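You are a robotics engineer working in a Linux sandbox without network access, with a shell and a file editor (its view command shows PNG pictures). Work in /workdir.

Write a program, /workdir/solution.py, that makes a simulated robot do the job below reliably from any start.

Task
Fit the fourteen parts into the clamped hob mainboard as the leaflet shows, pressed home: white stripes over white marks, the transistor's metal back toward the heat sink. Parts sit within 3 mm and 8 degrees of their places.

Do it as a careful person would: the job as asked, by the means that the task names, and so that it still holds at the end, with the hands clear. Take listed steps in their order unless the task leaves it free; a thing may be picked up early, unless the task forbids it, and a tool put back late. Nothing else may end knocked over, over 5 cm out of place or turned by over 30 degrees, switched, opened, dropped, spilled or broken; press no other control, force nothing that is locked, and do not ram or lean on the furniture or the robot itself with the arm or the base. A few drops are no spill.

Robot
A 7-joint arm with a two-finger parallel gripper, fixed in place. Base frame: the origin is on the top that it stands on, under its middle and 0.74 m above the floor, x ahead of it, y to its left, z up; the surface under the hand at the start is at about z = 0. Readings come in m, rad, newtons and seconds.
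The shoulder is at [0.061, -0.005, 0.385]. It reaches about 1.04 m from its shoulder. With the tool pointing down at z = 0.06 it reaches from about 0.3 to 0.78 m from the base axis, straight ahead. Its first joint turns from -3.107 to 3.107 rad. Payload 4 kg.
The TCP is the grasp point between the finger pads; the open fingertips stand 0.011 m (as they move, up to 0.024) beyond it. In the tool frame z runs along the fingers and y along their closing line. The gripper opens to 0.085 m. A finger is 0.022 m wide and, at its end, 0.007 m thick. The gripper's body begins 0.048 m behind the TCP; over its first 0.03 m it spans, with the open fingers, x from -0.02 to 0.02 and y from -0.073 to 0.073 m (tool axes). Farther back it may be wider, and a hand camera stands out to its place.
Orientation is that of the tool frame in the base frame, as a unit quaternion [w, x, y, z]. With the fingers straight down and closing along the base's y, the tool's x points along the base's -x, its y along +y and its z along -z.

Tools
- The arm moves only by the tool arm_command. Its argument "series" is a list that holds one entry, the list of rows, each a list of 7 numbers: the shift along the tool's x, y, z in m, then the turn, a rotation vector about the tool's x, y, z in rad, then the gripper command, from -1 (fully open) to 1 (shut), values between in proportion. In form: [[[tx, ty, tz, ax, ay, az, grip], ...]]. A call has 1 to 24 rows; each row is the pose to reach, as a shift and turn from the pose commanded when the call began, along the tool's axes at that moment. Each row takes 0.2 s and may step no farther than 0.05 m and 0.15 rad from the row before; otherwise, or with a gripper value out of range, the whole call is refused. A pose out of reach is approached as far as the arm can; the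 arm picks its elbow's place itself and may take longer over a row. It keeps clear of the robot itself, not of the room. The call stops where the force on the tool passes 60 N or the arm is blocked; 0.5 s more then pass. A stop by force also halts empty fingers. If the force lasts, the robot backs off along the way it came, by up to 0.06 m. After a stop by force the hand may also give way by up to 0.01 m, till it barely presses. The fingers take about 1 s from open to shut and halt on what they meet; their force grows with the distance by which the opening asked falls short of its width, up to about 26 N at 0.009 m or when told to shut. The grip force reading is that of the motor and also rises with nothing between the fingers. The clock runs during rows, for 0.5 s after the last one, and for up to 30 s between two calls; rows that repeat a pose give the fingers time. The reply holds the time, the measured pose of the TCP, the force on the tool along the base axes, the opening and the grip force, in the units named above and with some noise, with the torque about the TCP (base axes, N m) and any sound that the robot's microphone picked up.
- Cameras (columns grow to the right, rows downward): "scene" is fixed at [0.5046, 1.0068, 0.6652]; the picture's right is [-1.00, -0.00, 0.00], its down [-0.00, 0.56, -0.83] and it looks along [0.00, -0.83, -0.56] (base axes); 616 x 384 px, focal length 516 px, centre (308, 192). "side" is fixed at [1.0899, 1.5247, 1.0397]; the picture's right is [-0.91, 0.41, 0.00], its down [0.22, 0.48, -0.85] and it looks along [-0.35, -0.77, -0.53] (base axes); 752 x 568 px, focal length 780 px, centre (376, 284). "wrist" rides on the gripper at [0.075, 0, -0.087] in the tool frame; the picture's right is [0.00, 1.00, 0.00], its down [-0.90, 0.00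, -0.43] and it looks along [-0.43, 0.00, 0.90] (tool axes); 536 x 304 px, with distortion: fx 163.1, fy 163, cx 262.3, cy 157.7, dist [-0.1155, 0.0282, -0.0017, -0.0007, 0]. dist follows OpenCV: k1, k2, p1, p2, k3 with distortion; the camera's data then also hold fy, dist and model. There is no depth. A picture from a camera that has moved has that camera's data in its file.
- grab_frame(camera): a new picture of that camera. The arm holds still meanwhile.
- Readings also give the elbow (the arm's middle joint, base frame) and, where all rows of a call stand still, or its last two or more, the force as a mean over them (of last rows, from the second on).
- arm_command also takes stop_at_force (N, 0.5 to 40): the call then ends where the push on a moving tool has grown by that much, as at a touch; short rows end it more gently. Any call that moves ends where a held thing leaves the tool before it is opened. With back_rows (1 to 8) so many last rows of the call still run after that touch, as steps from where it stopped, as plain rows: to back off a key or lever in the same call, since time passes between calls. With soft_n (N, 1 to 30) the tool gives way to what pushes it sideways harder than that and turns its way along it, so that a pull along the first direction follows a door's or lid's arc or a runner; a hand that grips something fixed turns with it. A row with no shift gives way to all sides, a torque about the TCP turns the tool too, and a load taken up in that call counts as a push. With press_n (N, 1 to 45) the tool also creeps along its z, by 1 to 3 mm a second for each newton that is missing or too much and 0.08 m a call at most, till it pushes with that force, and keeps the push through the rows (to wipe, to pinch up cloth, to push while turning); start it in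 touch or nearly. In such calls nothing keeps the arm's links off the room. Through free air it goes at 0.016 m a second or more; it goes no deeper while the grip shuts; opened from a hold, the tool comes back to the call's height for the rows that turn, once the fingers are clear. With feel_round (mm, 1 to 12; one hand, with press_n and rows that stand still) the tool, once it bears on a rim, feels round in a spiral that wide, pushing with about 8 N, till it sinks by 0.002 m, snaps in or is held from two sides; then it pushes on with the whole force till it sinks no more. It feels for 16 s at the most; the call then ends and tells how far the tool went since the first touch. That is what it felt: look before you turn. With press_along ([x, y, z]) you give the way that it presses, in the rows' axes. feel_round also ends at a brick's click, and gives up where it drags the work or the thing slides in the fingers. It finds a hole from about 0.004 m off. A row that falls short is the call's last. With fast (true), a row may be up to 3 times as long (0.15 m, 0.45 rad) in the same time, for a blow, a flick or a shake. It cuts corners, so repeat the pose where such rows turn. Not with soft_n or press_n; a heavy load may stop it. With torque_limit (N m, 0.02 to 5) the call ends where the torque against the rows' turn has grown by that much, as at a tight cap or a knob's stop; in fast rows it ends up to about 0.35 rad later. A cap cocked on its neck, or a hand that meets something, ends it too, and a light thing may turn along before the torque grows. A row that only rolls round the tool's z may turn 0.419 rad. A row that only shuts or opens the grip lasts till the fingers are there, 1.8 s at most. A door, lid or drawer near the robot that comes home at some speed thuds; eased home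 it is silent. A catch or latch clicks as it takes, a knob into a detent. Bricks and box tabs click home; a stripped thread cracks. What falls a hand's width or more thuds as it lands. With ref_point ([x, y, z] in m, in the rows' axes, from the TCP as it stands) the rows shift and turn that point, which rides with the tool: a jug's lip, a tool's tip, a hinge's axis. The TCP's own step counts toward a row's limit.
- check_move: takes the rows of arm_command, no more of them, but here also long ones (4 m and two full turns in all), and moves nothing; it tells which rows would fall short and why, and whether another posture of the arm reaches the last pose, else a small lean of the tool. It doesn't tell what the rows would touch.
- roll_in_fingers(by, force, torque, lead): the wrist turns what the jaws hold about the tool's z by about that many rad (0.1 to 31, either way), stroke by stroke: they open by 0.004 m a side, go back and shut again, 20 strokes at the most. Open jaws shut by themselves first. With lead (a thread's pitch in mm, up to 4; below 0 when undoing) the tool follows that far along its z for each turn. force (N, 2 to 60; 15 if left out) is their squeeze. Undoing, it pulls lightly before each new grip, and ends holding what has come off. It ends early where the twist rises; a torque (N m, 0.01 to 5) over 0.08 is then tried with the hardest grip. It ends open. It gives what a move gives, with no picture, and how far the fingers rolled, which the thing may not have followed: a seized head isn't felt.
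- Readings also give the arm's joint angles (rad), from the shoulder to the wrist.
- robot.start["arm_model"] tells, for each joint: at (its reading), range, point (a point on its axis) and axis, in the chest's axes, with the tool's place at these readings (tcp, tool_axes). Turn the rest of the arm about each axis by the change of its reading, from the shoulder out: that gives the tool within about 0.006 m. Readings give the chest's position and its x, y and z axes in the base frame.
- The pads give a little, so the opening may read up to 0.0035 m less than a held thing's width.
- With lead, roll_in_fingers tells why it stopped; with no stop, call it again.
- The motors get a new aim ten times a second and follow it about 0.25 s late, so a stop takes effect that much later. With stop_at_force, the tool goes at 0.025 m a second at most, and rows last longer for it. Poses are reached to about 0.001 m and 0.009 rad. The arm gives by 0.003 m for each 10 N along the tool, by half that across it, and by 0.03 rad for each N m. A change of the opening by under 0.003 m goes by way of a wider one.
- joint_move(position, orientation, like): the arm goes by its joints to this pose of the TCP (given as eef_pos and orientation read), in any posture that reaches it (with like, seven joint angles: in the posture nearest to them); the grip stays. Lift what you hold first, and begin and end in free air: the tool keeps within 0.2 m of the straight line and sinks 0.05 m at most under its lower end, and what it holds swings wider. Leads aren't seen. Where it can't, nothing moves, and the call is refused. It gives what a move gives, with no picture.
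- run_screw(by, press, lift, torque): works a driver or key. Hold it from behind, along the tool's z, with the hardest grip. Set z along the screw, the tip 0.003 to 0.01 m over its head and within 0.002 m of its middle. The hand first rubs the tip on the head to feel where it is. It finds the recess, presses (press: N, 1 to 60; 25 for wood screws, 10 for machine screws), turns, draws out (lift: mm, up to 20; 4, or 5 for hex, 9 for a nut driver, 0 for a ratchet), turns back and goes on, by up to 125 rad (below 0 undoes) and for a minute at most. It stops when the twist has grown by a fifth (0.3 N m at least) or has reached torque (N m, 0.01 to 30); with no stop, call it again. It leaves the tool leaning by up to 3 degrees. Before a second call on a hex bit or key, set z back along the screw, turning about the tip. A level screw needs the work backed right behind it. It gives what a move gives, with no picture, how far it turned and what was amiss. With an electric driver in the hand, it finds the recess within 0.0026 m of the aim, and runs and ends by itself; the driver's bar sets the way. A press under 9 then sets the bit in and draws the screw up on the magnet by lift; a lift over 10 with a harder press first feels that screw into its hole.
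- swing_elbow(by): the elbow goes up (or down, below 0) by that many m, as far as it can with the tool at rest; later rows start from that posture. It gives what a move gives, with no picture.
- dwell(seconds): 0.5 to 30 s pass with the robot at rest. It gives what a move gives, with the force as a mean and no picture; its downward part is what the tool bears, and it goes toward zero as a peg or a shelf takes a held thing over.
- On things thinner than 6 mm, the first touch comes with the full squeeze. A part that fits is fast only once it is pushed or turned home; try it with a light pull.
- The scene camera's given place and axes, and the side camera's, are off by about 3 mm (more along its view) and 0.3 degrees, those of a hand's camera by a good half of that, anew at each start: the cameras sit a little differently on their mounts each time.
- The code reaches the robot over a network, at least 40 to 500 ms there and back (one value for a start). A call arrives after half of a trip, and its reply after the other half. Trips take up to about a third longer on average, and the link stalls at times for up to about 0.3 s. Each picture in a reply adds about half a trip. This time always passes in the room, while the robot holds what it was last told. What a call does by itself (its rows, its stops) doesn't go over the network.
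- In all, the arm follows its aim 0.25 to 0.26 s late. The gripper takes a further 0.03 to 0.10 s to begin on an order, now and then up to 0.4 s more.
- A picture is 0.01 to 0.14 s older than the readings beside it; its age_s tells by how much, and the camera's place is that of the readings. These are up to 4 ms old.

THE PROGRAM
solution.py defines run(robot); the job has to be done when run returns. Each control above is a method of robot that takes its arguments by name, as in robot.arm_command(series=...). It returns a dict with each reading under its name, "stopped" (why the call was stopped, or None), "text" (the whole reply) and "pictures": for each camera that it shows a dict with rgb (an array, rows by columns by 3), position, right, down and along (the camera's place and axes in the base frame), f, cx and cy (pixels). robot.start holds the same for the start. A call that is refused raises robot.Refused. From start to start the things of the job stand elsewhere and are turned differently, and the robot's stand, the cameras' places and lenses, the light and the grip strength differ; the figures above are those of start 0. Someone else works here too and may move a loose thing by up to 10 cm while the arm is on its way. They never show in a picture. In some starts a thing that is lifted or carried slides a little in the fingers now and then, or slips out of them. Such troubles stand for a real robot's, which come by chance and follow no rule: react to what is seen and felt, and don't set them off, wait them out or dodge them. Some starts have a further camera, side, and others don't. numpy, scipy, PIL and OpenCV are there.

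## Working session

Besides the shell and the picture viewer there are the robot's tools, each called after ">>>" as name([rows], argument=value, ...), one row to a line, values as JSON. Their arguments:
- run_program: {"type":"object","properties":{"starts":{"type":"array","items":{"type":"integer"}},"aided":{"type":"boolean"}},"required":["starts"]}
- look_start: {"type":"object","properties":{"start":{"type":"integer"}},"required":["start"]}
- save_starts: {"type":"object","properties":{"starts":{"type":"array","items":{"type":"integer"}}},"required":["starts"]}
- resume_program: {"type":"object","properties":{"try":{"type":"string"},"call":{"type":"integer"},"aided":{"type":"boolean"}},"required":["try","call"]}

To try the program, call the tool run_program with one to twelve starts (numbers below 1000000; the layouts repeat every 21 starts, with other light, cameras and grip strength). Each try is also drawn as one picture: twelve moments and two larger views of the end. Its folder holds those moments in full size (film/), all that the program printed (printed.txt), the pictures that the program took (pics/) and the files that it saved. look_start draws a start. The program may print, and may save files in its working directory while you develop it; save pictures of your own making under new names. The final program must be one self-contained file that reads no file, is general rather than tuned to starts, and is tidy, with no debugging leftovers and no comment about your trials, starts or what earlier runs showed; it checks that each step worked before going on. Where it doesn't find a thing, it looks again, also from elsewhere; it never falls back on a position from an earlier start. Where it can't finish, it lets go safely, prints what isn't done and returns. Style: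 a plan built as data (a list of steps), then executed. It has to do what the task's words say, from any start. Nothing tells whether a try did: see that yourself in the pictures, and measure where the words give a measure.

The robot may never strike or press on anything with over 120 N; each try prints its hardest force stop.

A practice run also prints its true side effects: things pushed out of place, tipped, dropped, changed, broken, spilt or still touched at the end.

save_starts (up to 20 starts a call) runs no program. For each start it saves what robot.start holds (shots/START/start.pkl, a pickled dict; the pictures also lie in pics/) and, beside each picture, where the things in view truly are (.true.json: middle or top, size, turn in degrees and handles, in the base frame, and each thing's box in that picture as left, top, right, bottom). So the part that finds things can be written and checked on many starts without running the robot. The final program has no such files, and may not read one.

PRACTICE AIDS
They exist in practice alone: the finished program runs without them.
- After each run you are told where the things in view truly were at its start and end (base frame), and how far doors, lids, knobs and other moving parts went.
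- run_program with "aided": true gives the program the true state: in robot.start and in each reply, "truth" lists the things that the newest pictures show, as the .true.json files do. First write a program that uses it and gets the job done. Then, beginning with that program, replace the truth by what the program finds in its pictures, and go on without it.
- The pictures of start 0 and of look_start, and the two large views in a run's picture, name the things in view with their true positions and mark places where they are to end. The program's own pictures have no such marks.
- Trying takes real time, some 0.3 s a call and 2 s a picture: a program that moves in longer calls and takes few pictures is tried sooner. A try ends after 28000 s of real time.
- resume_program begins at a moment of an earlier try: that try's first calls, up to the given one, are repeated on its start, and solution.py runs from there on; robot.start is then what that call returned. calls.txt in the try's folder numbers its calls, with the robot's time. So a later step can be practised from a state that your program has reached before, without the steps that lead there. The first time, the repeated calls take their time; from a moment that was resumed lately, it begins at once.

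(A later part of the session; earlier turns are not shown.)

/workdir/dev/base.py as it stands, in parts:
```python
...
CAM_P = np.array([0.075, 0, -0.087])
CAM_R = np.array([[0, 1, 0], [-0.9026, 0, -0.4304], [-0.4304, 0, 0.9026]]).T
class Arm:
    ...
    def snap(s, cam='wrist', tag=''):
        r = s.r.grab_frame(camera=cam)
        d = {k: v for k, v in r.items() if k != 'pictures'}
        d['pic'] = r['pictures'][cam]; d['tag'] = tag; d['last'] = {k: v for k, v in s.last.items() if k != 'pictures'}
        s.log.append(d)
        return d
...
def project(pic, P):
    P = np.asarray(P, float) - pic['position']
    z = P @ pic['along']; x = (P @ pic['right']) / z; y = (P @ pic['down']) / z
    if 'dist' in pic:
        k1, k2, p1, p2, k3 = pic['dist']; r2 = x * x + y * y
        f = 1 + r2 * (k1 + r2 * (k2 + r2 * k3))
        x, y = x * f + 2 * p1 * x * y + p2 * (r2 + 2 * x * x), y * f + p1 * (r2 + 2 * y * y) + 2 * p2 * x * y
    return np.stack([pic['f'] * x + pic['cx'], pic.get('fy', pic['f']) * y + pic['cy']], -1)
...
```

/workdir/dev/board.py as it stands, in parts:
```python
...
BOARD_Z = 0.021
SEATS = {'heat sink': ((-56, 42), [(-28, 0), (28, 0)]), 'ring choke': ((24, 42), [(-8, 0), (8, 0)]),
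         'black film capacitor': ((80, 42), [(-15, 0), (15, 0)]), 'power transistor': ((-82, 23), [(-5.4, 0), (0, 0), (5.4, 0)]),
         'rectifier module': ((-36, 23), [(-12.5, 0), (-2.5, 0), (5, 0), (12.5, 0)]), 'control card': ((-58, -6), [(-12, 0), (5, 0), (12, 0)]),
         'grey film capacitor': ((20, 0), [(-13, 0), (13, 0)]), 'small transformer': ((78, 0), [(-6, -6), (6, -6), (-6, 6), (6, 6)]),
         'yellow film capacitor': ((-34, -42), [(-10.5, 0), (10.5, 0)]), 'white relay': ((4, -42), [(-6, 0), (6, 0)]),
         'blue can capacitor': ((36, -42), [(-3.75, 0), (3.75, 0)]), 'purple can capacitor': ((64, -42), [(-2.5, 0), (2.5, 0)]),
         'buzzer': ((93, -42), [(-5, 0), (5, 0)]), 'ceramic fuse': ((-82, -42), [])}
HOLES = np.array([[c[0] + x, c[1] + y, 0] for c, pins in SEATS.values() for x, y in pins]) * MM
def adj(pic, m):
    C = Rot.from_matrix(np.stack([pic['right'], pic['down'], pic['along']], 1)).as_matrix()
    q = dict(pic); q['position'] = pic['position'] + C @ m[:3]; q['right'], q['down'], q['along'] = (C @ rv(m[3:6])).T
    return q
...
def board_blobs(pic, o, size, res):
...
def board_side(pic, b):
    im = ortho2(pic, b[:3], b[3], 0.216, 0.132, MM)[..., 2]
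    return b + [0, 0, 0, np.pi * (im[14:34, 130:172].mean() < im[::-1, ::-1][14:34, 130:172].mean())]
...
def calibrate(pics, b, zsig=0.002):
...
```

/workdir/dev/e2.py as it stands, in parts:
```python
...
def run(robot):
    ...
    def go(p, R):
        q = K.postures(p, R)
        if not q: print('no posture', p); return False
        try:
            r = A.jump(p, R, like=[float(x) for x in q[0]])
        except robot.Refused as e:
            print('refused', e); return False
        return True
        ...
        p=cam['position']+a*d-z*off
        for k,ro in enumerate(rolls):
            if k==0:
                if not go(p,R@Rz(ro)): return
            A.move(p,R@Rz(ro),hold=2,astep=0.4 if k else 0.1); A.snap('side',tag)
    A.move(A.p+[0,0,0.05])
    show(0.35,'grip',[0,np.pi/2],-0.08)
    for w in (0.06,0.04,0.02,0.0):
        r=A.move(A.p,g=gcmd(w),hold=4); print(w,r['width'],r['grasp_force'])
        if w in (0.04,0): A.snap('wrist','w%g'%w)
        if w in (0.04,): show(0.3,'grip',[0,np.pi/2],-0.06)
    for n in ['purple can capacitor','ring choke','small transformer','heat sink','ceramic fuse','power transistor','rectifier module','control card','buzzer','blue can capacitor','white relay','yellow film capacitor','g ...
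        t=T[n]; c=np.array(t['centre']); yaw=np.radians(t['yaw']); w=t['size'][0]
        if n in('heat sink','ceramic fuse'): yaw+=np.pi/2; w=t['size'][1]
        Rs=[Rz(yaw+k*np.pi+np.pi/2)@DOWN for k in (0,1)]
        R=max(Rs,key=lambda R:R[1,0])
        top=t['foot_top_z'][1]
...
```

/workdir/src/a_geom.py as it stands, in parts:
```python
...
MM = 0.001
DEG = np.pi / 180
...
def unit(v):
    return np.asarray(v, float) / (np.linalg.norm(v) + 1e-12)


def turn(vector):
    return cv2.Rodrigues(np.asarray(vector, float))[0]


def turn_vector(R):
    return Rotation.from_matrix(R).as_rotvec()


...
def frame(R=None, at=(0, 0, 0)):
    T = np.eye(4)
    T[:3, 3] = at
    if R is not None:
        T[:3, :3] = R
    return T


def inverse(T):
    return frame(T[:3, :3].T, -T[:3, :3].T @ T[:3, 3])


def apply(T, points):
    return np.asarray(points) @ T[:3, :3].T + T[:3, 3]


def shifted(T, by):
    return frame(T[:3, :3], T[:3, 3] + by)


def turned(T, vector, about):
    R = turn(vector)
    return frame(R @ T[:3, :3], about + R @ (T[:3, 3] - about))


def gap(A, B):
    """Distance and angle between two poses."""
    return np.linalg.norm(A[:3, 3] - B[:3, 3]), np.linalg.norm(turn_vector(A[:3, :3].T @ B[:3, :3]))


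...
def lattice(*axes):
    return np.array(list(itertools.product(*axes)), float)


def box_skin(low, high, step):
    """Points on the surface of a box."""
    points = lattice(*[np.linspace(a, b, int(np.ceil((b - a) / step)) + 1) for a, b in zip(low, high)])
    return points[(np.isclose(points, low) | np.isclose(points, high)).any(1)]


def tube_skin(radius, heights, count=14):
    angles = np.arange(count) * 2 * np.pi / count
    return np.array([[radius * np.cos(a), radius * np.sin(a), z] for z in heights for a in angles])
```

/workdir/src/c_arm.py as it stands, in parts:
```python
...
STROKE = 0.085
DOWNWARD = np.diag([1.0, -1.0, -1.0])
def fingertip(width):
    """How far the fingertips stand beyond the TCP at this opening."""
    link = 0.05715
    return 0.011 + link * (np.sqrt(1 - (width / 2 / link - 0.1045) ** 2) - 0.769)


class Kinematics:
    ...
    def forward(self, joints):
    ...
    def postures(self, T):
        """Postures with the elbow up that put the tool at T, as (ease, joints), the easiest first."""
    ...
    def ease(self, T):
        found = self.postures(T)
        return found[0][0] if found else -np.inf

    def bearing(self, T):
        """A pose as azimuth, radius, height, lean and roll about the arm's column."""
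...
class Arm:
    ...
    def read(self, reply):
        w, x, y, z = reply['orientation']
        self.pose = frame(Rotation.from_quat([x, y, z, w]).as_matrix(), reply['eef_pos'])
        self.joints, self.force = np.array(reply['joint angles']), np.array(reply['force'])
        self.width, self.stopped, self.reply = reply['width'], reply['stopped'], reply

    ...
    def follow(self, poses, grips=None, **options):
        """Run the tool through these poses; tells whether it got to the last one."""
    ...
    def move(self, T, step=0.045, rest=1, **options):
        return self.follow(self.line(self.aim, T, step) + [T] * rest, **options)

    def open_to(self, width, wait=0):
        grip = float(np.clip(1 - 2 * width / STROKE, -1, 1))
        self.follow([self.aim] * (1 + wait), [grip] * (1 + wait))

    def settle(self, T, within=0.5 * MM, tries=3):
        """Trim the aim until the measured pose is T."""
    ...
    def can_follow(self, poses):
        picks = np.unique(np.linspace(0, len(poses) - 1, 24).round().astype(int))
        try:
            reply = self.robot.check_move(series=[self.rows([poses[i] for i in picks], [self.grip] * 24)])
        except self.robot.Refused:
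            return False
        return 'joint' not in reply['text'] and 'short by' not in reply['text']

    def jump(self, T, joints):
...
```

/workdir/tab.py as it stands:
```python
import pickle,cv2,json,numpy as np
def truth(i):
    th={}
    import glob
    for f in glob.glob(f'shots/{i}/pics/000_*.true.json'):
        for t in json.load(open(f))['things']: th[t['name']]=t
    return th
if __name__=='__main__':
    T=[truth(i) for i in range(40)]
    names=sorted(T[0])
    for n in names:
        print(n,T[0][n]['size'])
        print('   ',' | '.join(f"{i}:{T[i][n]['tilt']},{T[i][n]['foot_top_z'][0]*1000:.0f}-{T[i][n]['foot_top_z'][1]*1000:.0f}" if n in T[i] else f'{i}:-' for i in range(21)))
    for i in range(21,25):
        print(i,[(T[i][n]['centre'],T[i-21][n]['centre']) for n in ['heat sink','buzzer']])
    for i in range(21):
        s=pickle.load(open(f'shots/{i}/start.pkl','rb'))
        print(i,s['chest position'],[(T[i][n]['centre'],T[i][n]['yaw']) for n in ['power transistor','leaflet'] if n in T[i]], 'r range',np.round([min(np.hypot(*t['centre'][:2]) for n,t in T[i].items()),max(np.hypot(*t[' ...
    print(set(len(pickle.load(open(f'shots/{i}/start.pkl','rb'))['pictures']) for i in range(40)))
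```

```bash
cd /workdir/src && cat > b_parts.py <<'EOF'

# ---------------------------------------------------------------- the parts

PIN = 6 * MM


@dataclass(eq=False)
class Part:
    """A part's own frame has its origin under the body's middle, z up and x along the board when it is fitted."""
    name: str
    seat: tuple
    size: tuple
    pins: tuple
    shape: str = 'box'
    turns: tuple = (0, 180)
    rests: tuple = ('side',)
    pose: np.ndarray = None
    fitted: bool = False

    def __post_init__(self):
        self.size = np.array(self.size) * MM
        self.pins = np.array([(*np.append(pin, 0)[:2], 0) for pin in self.pins]).reshape(-1, 3) * MM
        self.middle = Z * self.size[2] / 2
        half = self.size / 2
        if self.shape == 'can':
            body = tube_skin(half[0], np.linspace(0, self.size[2], 5), 24)
        elif self.shape == 'rod':
            body = tube_skin(half[1], np.linspace(-half[0], half[0], 7), 12)[:, ::-1] + self.middle
        else:
            body = box_skin(self.middle - half, self.middle + half, 7 * MM)
        self.skin = np.vstack([body, self.pins - PIN * Z])


def parts_list():
    return [
        Part('heat sink', (-56, 42), (80, 28, 32), (-28, 28)),
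        Part('transistor', (-82, 23), (16, 5, 21), (-5.4, 0, 5.4), turns=(0,)),
        Part('rectifier', (-36, 23), (30, 5, 20), (-12.5, -2.5, 5, 12.5), turns=(0,)),
        Part('black capacitor', (80, 42), (36, 17, 28), (-15, 15)),
        Part('ring choke', (24, 42), (33, 16, 36), (-8, 8), 'ring'),
        Part('transformer', (78, 0), (21, 19, 21), ((-6, -6), (6, -6), (-6, 6), (6, 6)), rests=('pins',)),
        Part('grey capacitor', (20, 0), (32, 19, 30), (-13, 13)),
        Part('control card', (-58, -6), (40, 4, 28), (-12, 5, 12), turns=(0,)),
        Part('relay', (4, -42), (19, 16, 16), (-6, 6)),
        Part('yellow capacitor', (-34, -42), (27, 13, 22), (-10.5, 10.5)),
        Part('fuse', (-82, -42), (32, 6.3, 6.3), (), 'rod'),
        Part('buzzer', (93, -42), (16, 16, 14), (-5, 5), 'can'),
        Part('purple can', (64, -42), (12, 12, 21), (-2.5, 2.5), 'can', turns=(0,)),
        Part('blue can', (36, -42), (15, 15, 25), (-3.75, 3.75), 'can', turns=(0,)),
    ]

EOF
cat > d_world.py <<'EOF'

# ---------------------------------------------------------------- keeping clear, and choosing grips

PAD = 22 * MM
HAND = np.vstack([box_skin((-20, -38, -100), (20, 38, -48), 13), tube_skin(39, (-100, -120, -140)),
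                  tube_skin(48, np.arange(-160, -400, -30)), box_skin((-56, -19, -124), (-33, 19, -83), 13),
                  box_skin((40, -46, -173), (83, 46, -144), 23),
                  [(x, y, z) for x, z in ((62, -93), (74, -88), (86, -83), (98, -107), (74, -118), (50, -110))
                   for y in (-14, 0, 14)]]) * MM
FINGER = np.vstack([lattice(np.linspace(-11, 11, 7), (0, 3.3, 6.7), (0, -4, -9, -16, -26, -37)),
                    lattice((-7.5, 0, 7.5), (10, 13.7), (-6.5, -12, -18, -25, -32)),
                    [(x, y, z) for x in (-17, -6, 6, 17) for y, z in ((8, -39), (17, -39), (24, -43), (31, -48),
                                                                     (36, -56), (36, -70), (36, -85))]]) * MM


def finger_points(width):
    points = FINGER + [0, width / 2, fingertip(width)]
    return np.vstack([points, points * [1, -1, 1]])


class Obstacles:
    """The table and a set of boxes, each given as its pose and half size."""

    def __init__(self, boxes, table):
        self.table = table
        self.back = np.array([inverse(T) for T, _ in boxes]).reshape(-1, 4, 4)
        self.half = np.array([half for _, half in boxes]).reshape(-1, 3)

    def distances(self, points, which=slice(None)):
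        back = self.back[which]
        over = np.abs(points @ back[:, :3, :3].transpose(0, 2, 1) + back[:, None, :3, 3]) - self.half[which, None]
        return np.sqrt((np.maximum(over, 0) ** 2).sum(-1)) + np.minimum(over.max(-1), 0)

    def clearance(self, points, enough=0.03):
        middle = (points.min(0) + points.max(0)) / 2
        near = self.distances(middle[None])[:, 0] < np.linalg.norm(points.max(0) - middle) + enough
        return min(enough, points[:, 2].min() - self.table, self.distances(points, near).min(initial=1))

    def shortfall(self, T, widths, fingers, body):
        """By how much the hand at T lacks these clearances at these openings; at most zero if it is clear."""
        lack = fingers - self.clearance(apply(T, np.vstack([finger_points(w) for w in widths])), fingers + 0.01)
        return max(lack, body - self.clearance(apply(T, HAND), body + 0.01))


@dataclass
class Grip:
    """The tool's pose in the part's frame."""
    hand: np.ndarray
    width: float
    hold: float


def contact_patch(part, axis):
    """Points of the part's middle section that pads closing along this axis would bear on, and the width there."""
    x, y, z = (np.linspace(-s / 2, s / 2, int(s / (1.3 * MM)) + 2) for s in part.size)
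    line = np.linspace(-0.7, 0.7, 2) * MM
    if part.shape == 'can' and abs(axis[2]) < 0.5:
        return part.middle + lattice(line, z) @ np.stack([np.cross(Z, axis), Z]), part.size[0]
    if part.shape == 'rod':
        return part.middle + lattice(line, x) @ np.stack([np.cross(X, axis), X]), part.size[1]
    along = np.argmax(np.abs(axis))
    points = lattice(*[[0] if i == along else values for i, values in enumerate((x, y, z))])
    if part.shape == 'ring' and along == 0:
        points = lattice([0], y, (part.size[2] - part.size[0]) / 2 + np.linspace(-2, 2, 4) * MM)
    return part.middle + points, part.size[along]


def closing_axes(part, pose):
    """Directions in the part's frame along which the fingers may close, as it lies."""
    up = pose[2, :3]
    if part.shape == 'rod':
        return [unit(np.cross(X, up))]
    if part.shape == 'can' and abs(up[2]) < 0.95:
        return [unit(np.cross(Z, up))] + [Z] * int(abs(up[2]) < 0.3)
    if part.shape == 'can':
        return [turn(angle * Z) @ X for angle in np.arange(0, 180, 30) * DEG]
    return [axis for axis in (X, Y, Z) if abs(axis @ up) < 0.62]


def best_grip(part, axes, places, least):
    """The firmest grip with these tool axes that is clear at each place (pose, obstacles, play, clearance)."""
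    patch, width = contact_patch(part, axes[:, 1])
    flat = (patch - part.middle) @ axes[:, [0, 2]]
    step = 1.0 * MM
    span = np.abs(flat[:, 0]).max() + 8 * MM
    tips = lattice(np.arange(-int(span / step), int(span / step) + 1) * step,
                   np.arange(flat[:, 1].min() + 2 * MM, min(flat[:, 1].max() + 6 * MM, flat[:, 1].min() + 0.03), step))
    inside = np.minimum(PAD / 2 - np.abs(flat[:, 0] - tips[:, :1]), tips[:, 1:] - flat[:, 1])
    cover = np.clip(inside / (2 * MM), 0, 1)
    weight = cover.sum(1) + 1e-9
    centre = cover @ flat / weight[:, None]
    spread = np.sqrt(np.maximum(cover @ (flat ** 2).sum(1) / weight - (centre ** 2).sum(1), 0))
    lever = np.linalg.norm((centre @ axes[:, [0, 2]].T)[:, :2], axis=1)
    hold = 5 * np.tanh(spread / (5 * MM)) - 0.12 * lever / MM - 0.03 * np.abs(centre[:, 0] - tips[:, 0]) / MM
    hold -= 0.02 * (tips[:, 1] - flat[:, 1].min()) / MM
    hold[spread < least] = -np.inf
    while np.isfinite(hold.max()):
        i = np.argmax(hold)
        hand = frame(axes, part.middle + axes @ [tips[i, 0], 0, tips[i, 1] - fingertip(width)])
        for pose, obstacles, play, clear in places:
            lack = obstacles.shortfall(pose @ hand, (width, min(width + 2 * play, STROKE)), clear, clear + 4 * MM)
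            if lack > 0:
                hold[np.linalg.norm(tips - tips[i], axis=1) < max(lack, step / 2)] = -np.inf
                break
        else:
            return Grip(hand, width, hold[i])
    return None


def tool_axes(part, pose, tilts):
    """Tool axes in the part's frame for each way to close on it, with the fingers tilted by these angles."""
    for axis in closing_axes(part, pose):
        down = unit(axis * (axis @ pose[2, :3]) - pose[2, :3])
        for y, tilt in itertools.product((axis, -axis), tilts):
            z = turn(tilt * DEG * y) @ down
            yield np.stack([np.cross(y, z), y, z], 1), tilt

EOF
cd /workdir; cat > dev/x1.py <<'EOF'
import pickle, time, sys
np.set_printoptions(precision=4,suppress=True,linewidth=160)
LOG=[]
TN={'heat sink':'heat sink','transistor':'power transistor','rectifier':'rectifier module','black capacitor':'black film capacitor','ring choke':'ring choke','transformer':'small transformer','grey capacitor':'grey film capacitor','control card':'control card','relay':'white relay','yellow capacitor':'yellow film capacitor','fuse':'ceramic fuse','buzzer':'buzzer','purple can':'purple can capacitor','blue can':'blue can capacitor'}
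CAMERA=frame(CAM_R,CAM_P)
class Job:
    def __init__(s,robot):
        s.robot=robot; s.arm=Arm(robot); s.kin=s.arm.kinematics; s.parts=parts_list(); s.T={t['name']:t for t in robot.start['truth']}
        s.fixed=[(frame(at=(0.02,0.045,0.05)),np.array([0.11,0.18,0.055])),(frame(at=(0.06,0,0.25)),np.array([0.06,0.06,0.25])),(frame(at=(0,0,0.03)),np.array([0.11,0.11,0.03]))]
        s.held=None
    def say(s,*a): print('%6.1f'%s.arm.reply['time'],*a,flush=True)
    def snap(s,tag,cam='wrist'):
        r=s.robot.grab_frame(camera=cam); pic=r['pictures'][cam]
        for t in r.get('truth',[]): s.T[t['name']]=t
        LOG.append(dict(pic=pic,tag=tag,truth=r.get('truth'),tool=s.arm.pose.copy(),width=s.arm.width,time=s.arm.reply['time']))
        return pic
    def obstacles(s,skip=None):
        return Obstacles(s.fixed+[(p.pose@frame(at=p.middle),p.size/2) for p in s.parts if p.pose is not None and p is not skip],0.0)
    def route(s,goal,joints,ob,points,margin):
        arm,kin=s.arm,s.kin
        def clear(T):
            while ob.clearance(apply(T,points),margin+0.001)<margin and T[2,3]<0.5: T=shifted(T,0.01*Z)
            return T
        a,b=kin.bearing(arm.aim),kin.bearing(goal)
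        n=int(max(3,np.abs(joints-arm.joints).max()/0.15,gap(arm.aim,goal)[0]/0.025))
        def rel(q):
            T=kin.forward(q)[0]; return turn(-kin.bearing(T)[0]*Z)@T[:3,:3]
        ea=turn_vector(rel(arm.joints).T@turn(-a[0]*Z)@arm.aim[:3,:3]); eb=turn_vector(rel(joints).T@turn(-b[0]*Z)@goal[:3,:3])
        path=[]
        for t in np.linspace(0,1,n+1):
            c=a+t*(b-a); T=kin.pose(c); T[:3,:3]=turn(c[0]*Z)@rel(arm.joints+t*(joints-arm.joints))@turn(ea+t*(eb-ea))
            path.append(clear(T))
        z=np.array([T[2,3] for T in path])
        for i,T in enumerate(path): T[2,3]=(z-0.02*np.maximum(np.abs(np.arange(n+1)-i)-2,0)).max()
        rows=arm.line(arm.aim,path[0],0.03) if path[0][2,3]>arm.aim[2,3]+0.002 else []
        last=path[0] if rows else arm.aim
        for i in range(1,n+1):
            if i<n:
                d,an=gap(last,path[i+1])
                if d<0.045 and an<0.14: continue
            rows+=arm.line(last,path[i]); last=path[i]
        if last[2,3]>goal[2,3]+0.002: rows+=[last]+arm.line(last,goal,0.025)
        return rows+[goal]
    def go(s,goal,width=None,margin=0.02,skip=None):
        arm,kin=s.arm,s.kin
        ob=s.obstacles(s.held[0] if s.held else skip)
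        pts=np.vstack([HAND,finger_points(arm.width),finger_points(width or arm.width)]+([apply(s.held[1],s.held[0].skin)] if s.held else []))
        grip=arm.grip if width is None else float(np.clip(1-2*width/STROKE,-1,1))
        for attempt in range(2):
            opts=sorted(kin.postures(goal),key=lambda a:np.linalg.norm(a[1]-arm.joints)-6*a[0])
            if not opts: s.say('no posture'); return False
            tried=[]
            for e,q in opts:
                if any(np.abs(q-t).max()<1.5 for t in tried): continue
                tried.append(q)
                rows=s.route(goal,q,ob,pts,margin)
                if not arm.can_follow(rows): s.say('  check failed',arm.joints,q,s.robot.check_move(series=[arm.rows([rows[i] for i in np.unique(np.linspace(0,len(rows)-1,24).round().astype(int))],[0]*24)])['text']); continue
                q0=arm.joints
                ok=arm.follow(rows,[grip]*len(rows))
                print('GO',len(rows),ok,q0.round(2),q.round(2),arm.joints.round(2),np.round(gap(arm.pose,goal),4))
                if ok and gap(arm.pose,goal)[0]<0.005: return True
                s.say('  go failed',arm.reply['text'][:200]); break
            up=shifted(arm.aim,Z*max(0,0.2-arm.aim[2,3])); arm.move(up)
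            hi=shifted(goal,Z*max(0,0.2-goal[2,3])); P=kin.postures(hi)
            s.say('  jump',arm.jump(hi,P[0][1]) if P else None)
        return False
    def look(s,target,dist,az,elev,tag):
        best=None; ob=s.obstacles()
        for da,de,dd in itertools.product((0,0.4,-0.4,0.8,-0.8,1.5,-1.5,3.1),(0,0.25),(0,0.03,0.07,0.12)):
          for tl in (0,0.3,-0.3):
            R=turn((az+da)*Z)@turn(tl*Y)@DOWNWARD
            ray=R@CAM_R@turn((0.25+de)*X)@Z
            T=frame(R,target-ray*(dist+dd)-R@CAM_P)
            e=s.kin.ease(T)
            if e>0.1 and ob.shortfall(T,[s.arm.width],0.012,0.02)<=0:
                c=abs(da)+de+dd*15+abs(tl)*0.5-e
                if best is None or c<best[0]: best=(c,T)
        if best is None or not s.go(best[1]): return None
        s.arm.move(s.arm.aim,rest=0)
        return s.snap(tag)
    def truth_pose(s,p,pic=None):
        t=s.T[TN[p.name]]; R=turn(t['yaw']*DEG*Z); c=np.array(t['centre'])
        if p.shape=='rod': return frame(R,c-p.middle)
        off=(p.size[2]+PIN)/2-PIN
        if t['tilt']<20: return frame(R,c-R[:,2]*off)
        out=[]
        for sg in (1,-1):
            R2=R@turn(sg*np.pi/2*X); T=frame(R2,c-R2[:,2]*off); sc=0
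            if pic is not None:
                P=apply(T,lattice(np.linspace(-.25,.25,3)*p.size[0],[sg*p.size[1]*0.3],[p.size[2]-0.002,p.size[2]-0.003]))
                px=project(adj(pic,s.mount),P).round().astype(int); col=pic['rgb'][px[:,1].clip(0,303),px[:,0].clip(0,535)].astype(float).mean(0)
                P=apply(T,lattice(np.linspace(-.25,.25,3)*p.size[0],[sg*p.size[1]*0.3],[0.008,0.01]))
                px=project(adj(pic,s.mount),P).round().astype(int); col0=pic['rgb'][px[:,1].clip(0,303),px[:,0].clip(0,535)].astype(float).mean(0)
                sc=np.abs(col-col0).sum()
            out.append((sc,T))
        if pic is not None: s.say('  side scores',out[0][0],out[1][0])
        T=min(out,key=lambda a:a[0])[1]
        T[2,3]=t['foot_top_z'][0]+p.size[1]/2
        return T
    def seat(s,p,deg): return s.board@frame(turn(deg*DEG*Z),(p.seat[0]*MM,p.seat[1]*MM,(0.002 if p.shape=='rod' else 0)))
    def direct(s,p,pose,ob):
        best=None
        for axes,tilt in tool_axes(p,pose,(0,15,-15,-50,-56,-61)):
            if p.shape=='rod':
                if tilt: continue
            elif axes[2,2]>-np.cos(41*DEG): continue
            for deg in p.turns:
                seat=s.seat(p,deg)
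                if p.shape=='rod': seat=seat@turned(np.eye(4),X*np.arctan2(pose[2,1],pose[2,2]),p.middle)
                rough=frame(axes,p.middle-0.02*axes[:,2])
                e=min(s.kin.ease(pose@rough),s.kin.ease(seat@rough),s.kin.ease(shifted(pose@rough,0.05*Z)),s.kin.ease(shifted(seat@rough,0.05*Z)))
                if e<0.05: continue
                g=best_grip(p,axes,[(pose,ob,0.004,0.0012),(seat,ob,0.002,0.0005)],1.5*MM)
                if g is None: continue
                sc=g.hold+2*e+3*(-axes[2,2] if p.shape!='rod' else 0)-(g.width>0.06)
                if best is None or sc>best[0]: best=(sc,g,seat,tilt)
        return best
    def pick(s,p,g):
        arm=s.arm; T=p.pose@g.hand
        if not s.go(shifted(T,0.025*Z),min(g.width+0.008,STROKE),margin=0.012,skip=p): return False
        s.snap(p.name+' hover')
        ok=arm.move(T,step=0.006); arm.settle(T)
        s.say('  at grasp',ok,(arm.pose[:3,3]-T[:3,3])*1000,arm.force)
        arm.follow([arm.aim]*2,[1,1])
        s.say('  shut',arm.width,g.width,arm.reply['grasp_force'],arm.force,(arm.pose[:3,3]-T[:3,3])*1000)
        if abs(arm.width-g.width)>0.004:
            arm.open_to(g.width+0.008); arm.move(shifted(arm.aim,0.04*Z)); return False
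        rel=inverse(g.hand); rel[:3,3]+=(T[:3,:3].T@(T[:3,3]-arm.pose[:3,3]))*[1,0,1]
        s.held=(p,rel)
        ok=arm.move(shifted(arm.aim,0.03*Z),step=0.01); s.say('  lifted',ok,arm.width,arm.stopped); s.snap(p.name+' lifted')
        return True
    def stage(s,p):
        ob=s.obstacles(p); best=None
        rest=p.pose.copy()
        for axes,tilt in tool_axes(p,p.pose,(0,15,-15,30,-30)):
            e=s.kin.ease(p.pose@frame(axes,p.middle-0.02*axes[:,2]))
            if e<0: continue
            g=best_grip(p,axes,[(p.pose,ob,0.003,0.001)],1.2*MM)
            if g and (best is None or g.hold+2*e-abs(tilt)/30>best[0]): best=(g.hold+2*e-abs(tilt)/30,g)
        if best is None: return False
        g=best[1]; cands=[]
        for u,v,yaw in itertools.product(np.arange(-0.4,0.3,0.04),np.arange(-0.24,-0.1,0.03),np.arange(0,360,30)):
            c=apply(s.board,[u,v,0]); T=turned(p.pose,yaw*DEG*Z,p.pose[:3,3]); T[:2,3]=c[:2]; T[2,3]-=apply(T,p.skin)[:,2].min()
            e=s.kin.ease(T@g.hand)
            if e<0.2: continue
            d=-T[:3,2]; R=np.stack([d*0.5+Z*0.866,np.cross(d*0.866-Z*0.5,d*0.5+Z*0.866),d*0.866-Z*0.5],1) if abs(d[2])<0.5 else (T@g.hand)[:3,:3]
            e2=s.kin.ease(frame(R,T[:3,3]))
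            if e2>0.2: cands.append((e+2*e2-np.hypot(u,v),T))
        cands.sort(key=lambda a:-a[0]); air=Obstacles([],-1); air.back,air.half=ob.back,ob.half
        n=0
        for sc,T in cands:
            if air.clearance(apply(T,p.skin),0.05)<0.04: continue
            n+=1
            if n>25: return False
            if s.direct(p,T,ob): break
        else: return False
        s.say('  stage to',T[:3,3])
        if not s.pick(p,g): return False
        H=T@inverse(s.held[1]); arm=s.arm
        if not s.go(shifted(H,0.02*Z),margin=0.015): return False
        arm.move(shifted(H,0.003*Z),step=0.006,rest=0)
        arm.move(shifted(H,-0.003*Z),step=0.001,rest=0,stop_at_force=2.0); s.say('  down',arm.stopped,(arm.pose[:3,3]-H[:3,3])*1000,arm.force)
        arm.open_to(g.width+0.008); s.held=None; p.pose=T
        arm.move(shifted(arm.aim,0.03*Z),step=0.01,rest=0)
        return True
    def insert(s,p,g,seat):
        arm=s.arm; H=seat@inverse(s.held[1]); depth=PIN if len(p.pins) else 0.006
        if not s.go(shifted(H,(depth+0.02)*Z),margin=0.012): return False
        A=shifted(H,(depth+0.003)*Z+s.offset)
        arm.move(A,step=0.006); arm.settle(A); s.snap(p.name+' above')
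        def rep(tag): s.say('  '+tag,(s.board[:3,:3].T@(arm.pose[:3,3]-H[:3,3])*1000).round(1),'F',(s.board[:3,:3].T@arm.force).round(1),'w',arm.width,'|',arm.reply['text'].split('time:')[0].replace('\n',' ')[:330],[k+':'+str(v) for k,v in arm.reply.items() if 'sound' in k or 'heard' in k])
        rep('above')
        arm.move(shifted(arm.aim,-(depth+0.005)*Z),step=0.001,rest=0,stop_at_force=2.5); rep('touch')
        s.snap(p.name+' touch')
        down=[float(x) for x in arm.aim[:3,:3].T@-Z]
        if s.mode==0 and len(p.pins):
            arm.follow([arm.aim]*3,press_n=20,feel_round=4,press_along=down); rep('feel')
        else:
            arm.follow([arm.aim]*8,press_n=6,press_along=down); rep('press6')
            if arm.pose[2,3]-H[2,3]>0.004 and len(p.pins):
                down=[float(x) for x in arm.aim[:3,:3].T@-Z]
                arm.follow([arm.aim]*3,press_n=10,feel_round=3,press_along=down); rep('feel')
            for n in (10,16,25):
                down=[float(x) for x in arm.aim[:3,:3].T@-Z]
                arm.follow([arm.aim]*6,press_n=n,press_along=down); rep('press%d'%n)
        print(arm.reply['text'].replace('\n',' ; '))
        s.snap(p.name+' pressed')
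        for k in range(4):
            if arm.force[2]<1.5 and k: break
            arm.move(shifted(arm.aim,Z*max(arm.force[2],1)/2500),rest=1); rep('ease')
        arm.move(shifted(arm.aim,Z*0.002),rest=1); rep('pull')
        arm.move(shifted(arm.aim,-Z*0.003),rest=1); rep('back')
        arm.open_to(g.width+0.005); s.held=None; p.pose=seat
        arm.move(shifted(arm.aim,0.04*Z),step=0.01); s.snap(p.name+' released')
        t=s.T[TN[p.name]]; s.say('  RESULT',p.name,(apply(inverse(s.board),t['centre'])*1000-[*p.seat,(p.size[2]/MM-6)/2]).round(1),'yaw',round(t['yaw']-s.byaw/DEG),'tilt',t['tilt'])
        return True
def run(robot):
    J=Job(robot); arm=J.arm; kin=J.kin
    J.mode=int(round(robot.start['eef_pos'][0]*10000))%2; J.offset=np.zeros(3); print('MODE',J.mode)
    c=sorted([x for cam in ('scene','side') for x in board_blobs(robot.start['pictures'][cam],np.array([0.1,0,BOARD_Z]),1.6,0.003)],key=lambda a:a[0])
    b=c[0][1]; az=np.arctan2(b[1],b[0]-0.06)
    t=J.T['leaflet']; R=turn(t['yaw']*DEG*Z)
    J.fixed.append((frame(R,np.array(t['centre'])+R@[0,0.05,0])@frame(turn(-27*DEG*X)),np.array([0.215,0.06,0.16])))
    pic=J.look(b[:3],0.3,az,0,'b0'); b=board_side(pic,board_blobs(pic,b[:3],0.5,0.001)[0][1])
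    pics=[J.look(b[:3],0.16,az+a,0,'cal') for a in (0,1.5,2.6,-1.5)]
    b,J.mount=calibrate([p for p in pics if p],b); print('board',b,J.mount); J.byaw=b[3]
    J.board=frame(turn(b[3]*Z),b[:3])
    J.fixed.append((J.board@frame(at=(0,0,-0.02)),np.array([0.127,0.075,0.02])))
    for n,dx in (('power transistor',0.062),('rectifier module',0.005)):
        t=J.T[n]; R=turn(t['yaw']*DEG*Z); J.fixed.append((frame(R,np.r_[t['centre'][:2],0]+R@[dx,0,0]),np.array([0.095,0.073,0.014])))
    for p in J.parts:
        if TN[p.name] in J.T: p.pose=J.truth_pose(p)
    for p in J.parts:
      try:
        J.say('=====',p.name)
        if p.pose is None: continue
        for k in range(3):
            c=apply(p.pose,p.middle); pic=J.look(c,0.12,kin.bearing(frame(at=c))[0],0,p.name+' look')
            p.pose=J.truth_pose(p,pic); t=time.time()
            d=J.direct(p,p.pose,J.obstacles(p)); J.say('  direct',d and (round(d[0],2),round(d[1].hold,2),d[1].width,d[3],d[1].hand[:3,3]),round(time.time()-t,2),J.T[TN[p.name]])
            if d:
                if J.pick(p,d[1]):
                    J.insert(p,d[1],d[2]); break
            elif not J.stage(p): J.say('  no staging'); break
        if J.held: J.say('still held'); break
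      except Exception:
        import traceback; traceback.print_exc(file=sys.stdout); break
      finally:
        pickle.dump(LOG,open('log.pkl','wb'))
    print('\n'*3+'.'*1500)
EOF
sed -n '1,/^class Arm/p' dev/base.py | head -n -1 > /tmp/b0.py; sed -n '/^def project/,/^def ortho/p' dev/base.py | head -n -1 >> /tmp/b0.py; cp /tmp/b0.py dev/b0.py
cat dev/b0.py dev/board.py src/a_geom.py src/b_parts.py src/c_arm.py src/d_world.py dev/x1.py > solution.py
cat > dev/fake.py <<'EOF'
import pickle,sys,numpy as np
sys.path.insert(0,'/workdir')
from tab import truth
exec(open('/workdir/solution.py').read())
class Fake:
    class Refused(Exception): pass
    def __init__(s,i):
        s.start=pickle.load(open(f'/workdir/shots/{i}/start.pkl','rb')); s.start['truth']=list(truth(i).values())
B=pickle.load(open('/workdir/dev/boards.pkl','rb'))
for i in map(int,sys.argv[1:]):
    J=Job(Fake(i)); x,y,a=B[i]; J.board=frame(turn(a*Z),(x,y,0.021))
    t=J.T['leaflet']; R=turn(t['yaw']*DEG*Z)
    J.fixed.append((frame(R,np.array(t['centre'])+R@[0,0.05,0])@frame(turn(-27*DEG*X)),np.array([0.215,0.06,0.16])))
    J.fixed.append((J.board@frame(at=(0,0,-0.02)),np.array([0.127,0.075,0.02])))
    for n,dx in (('power transistor',0.062),('rectifier module',0.005)):
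        t=J.T[n]; R=turn(t['yaw']*DEG*Z); J.fixed.append((frame(R,np.r_[t['centre'][:2],0]+R@[dx,0,0]),np.array([0.095,0.073,0.014])))
    for p in J.parts:
        if TN[p.name] in J.T: p.pose=J.truth_pose(p)
    def pk(p,g): print('   staged ok',round(g.hold,2)); return False
    J.pick=pk
    for p in J.parts:
        if p.pose is None: continue
        t=time.time(); d=J.direct(p,p.pose,J.obstacles(p)); print(i,p.name,J.T[TN[p.name]]['tilt'],d and (round(d[0],2),round(d[1].hold,2),d[1].width,d[3],(d[1].hand[:3,3]+d[1].hand[:3,2]*fingertip(d[1].width))*1000),round(time.time()-t,2))
        if not d: t=time.time(); J.stage(p); print('   ',round(time.time()-t,1))
        p.pose=J.seat(p,0)
EOF
python dev/fake.py 0 4
```

```text
0 heat sink 0 None 0.07
   0.0   stage to [0.4403 0.1967 0.006 ]
   staged ok 3.58
    4.3
0 transistor 0 None 0.08
   0.0   stage to [0.4403 0.1967 0.006 ]
   staged ok 3.99
    1.9
0 rectifier 0 (np.float64(5.94), np.float64(2.37), np.float64(0.03), -15, array([  0.    , -11.3224,  10.2451])) 0.15
0 black capacitor 90 None 0.11
   0.0   stage to [0.4403 0.1967 0.0085]
   staged ok 3.97
    2.6
0 ring choke 90 (np.float64(5.88), np.float64(2.68), np.float64(0.033), -50, array([ 0.    ,  1.6651, 13.7615])) 0.08
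0 transformer 0 (np.float64(8.23), np.float64(4.23), np.float64(0.019), 0, array([0., 0., 1.])) 0.44
0 grey capacitor 90 None 0.02
   0.0   stage to [0.4403 0.1967 0.0095]
   staged ok 3.99
    2.6
0 control card 0 (np.float64(7.83), np.float64(3.95), np.float64(0.04), -15, array([ 0.    , -3.5436,  4.6388])) 0.33
0 relay 90 (np.float64(6.1), np.float64(2.91), np.float64(0.019), -50, array([0.    , 2.3489, 7.6878])) 0.17
0 yellow capacitor 90 None 0.02
   0.0   stage to [0.4688 0.2247 0.0065]
   staged ok 3.9
    2.3
0 fuse 0 (np.float64(5.09), np.float64(4.09), np.float64(0.0063), 0, array([0.  , 0.  , 1.85])) 0.04
0 buzzer 0 (np.float64(6.88), np.float64(2.9), np.float64(0.016), 0, array([0., 0., 1.])) 2.18
0 purple can 90 None 0.01
   0.0   stage to [0.4688 0.2247 0.006 ]
   staged ok 4.08
    1.9
0 blue can 90 None 0.01
   0.0   stage to [0.4688 0.2247 0.0075]
   staged ok 4.07
    1.9
4 heat sink 0 (np.float64(8.25), np.float64(4.26), np.float64(0.028), 0, array([0., 0., 7.])) 2.13
4 transistor 0 (np.float64(7.52), np.float64(3.53), np.float64(0.016), 0, array([ 0., -7.,  1.])) 0.29
4 rectifier 0 (np.float64(5.77), np.float64(2.37), np.float64(0.03), -15, array([  0.    , -11.3224,  10.2451])) 0.09
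4 black capacitor 90 None 0.01
   0.0   stage to [ 0.633  -0.161   0.0085]
   staged ok 3.97
    2.3
4 ring choke 90 None 0.02
   0.0   stage to [ 0.633 -0.161  0.008]
   staged ok 3.69
    1.7
4 transformer 0 (np.float64(7.84), np.float64(4.08), np.float64(0.021), -15, array([0.    , 2.8809, 3.6119])) 0.33
4 grey capacitor 90 (np.float64(6.29), np.float64(3.44), np.float64(0.032), -50, array([ 0.    ,  0.6304, 12.6398])) 0.16
4 control card 0 (np.float64(7.69), np.float64(3.95), np.float64(0.04), -15, array([ 0.    , -3.5436,  4.6388])) 0.3
4 relay 90 None 0.06
   0.0   stage to [ 0.393 -0.161  0.008]
   staged ok 3.66
    2.0
4 yellow capacitor 90 None 0.04
   0.0   stage to [ 0.433  -0.131   0.0065]
   staged ok 3.89
    2.0
4 fuse 30 (np.float64(4.29), np.float64(3.6), np.float64(0.0063), 0, array([-4.  ,  0.  ,  1.85])) 0.07
4 buzzer 0 (np.float64(6.14), np.float64(2.65), np.float64(0.016), -15, array([ 3.0693, -5.3162,  3.4091])) 0.51
4 purple can 90 None 0.01
   0.0   stage to [ 0.433 -0.161  0.006]
   staged ok 4.08
    1.6
4 blue can 90 (np.float64(4.9), np.float64(2.05), np.float64(0.015), -50, array([ 0.    ,  2.8341, 12.7661])) 0.07
```

```bash
cd /workdir; sed -i 's/sc=g.hold+2\*e+3\*(-axes/sc=g.hold+2*e+7*(-axes/; s/frame(at=(0,0,-0.02)),np.array(\[0.127,0.075,0.02\])/frame(at=(0,0,-0.02)),np.array([0.127,0.075,0.0213])/' dev/x1.py; cat dev/b0.py dev/board.py src/a_geom.py src/b_parts.py src/c_arm.py src/d_world.py dev/x1.py > solution.py; python -c "
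import pickle
for i in (0,4,12,18,20,6,9,14): print(i,int(round(pickle.load(open(f'shots/{i}/start.pkl','rb'))['eef_pos'][0]*10000))%2)"
```

```text
0 1
4 1
12 1
18 0
20 1
6 1
9 1
14 1
```

```bash
cd /workdir; sed -i "s/int(round(robot.start\['eef_pos'\]\[0\]\*10000))%2/int(robot.start['eef_pos'][0]>0.4)/" dev/x1.py; cat dev/b0.py dev/board.py src/a_geom.py src/b_parts.py src/c_arm.py src/d_world.py dev/x1.py > solution.py
```

```text
(no output)
```

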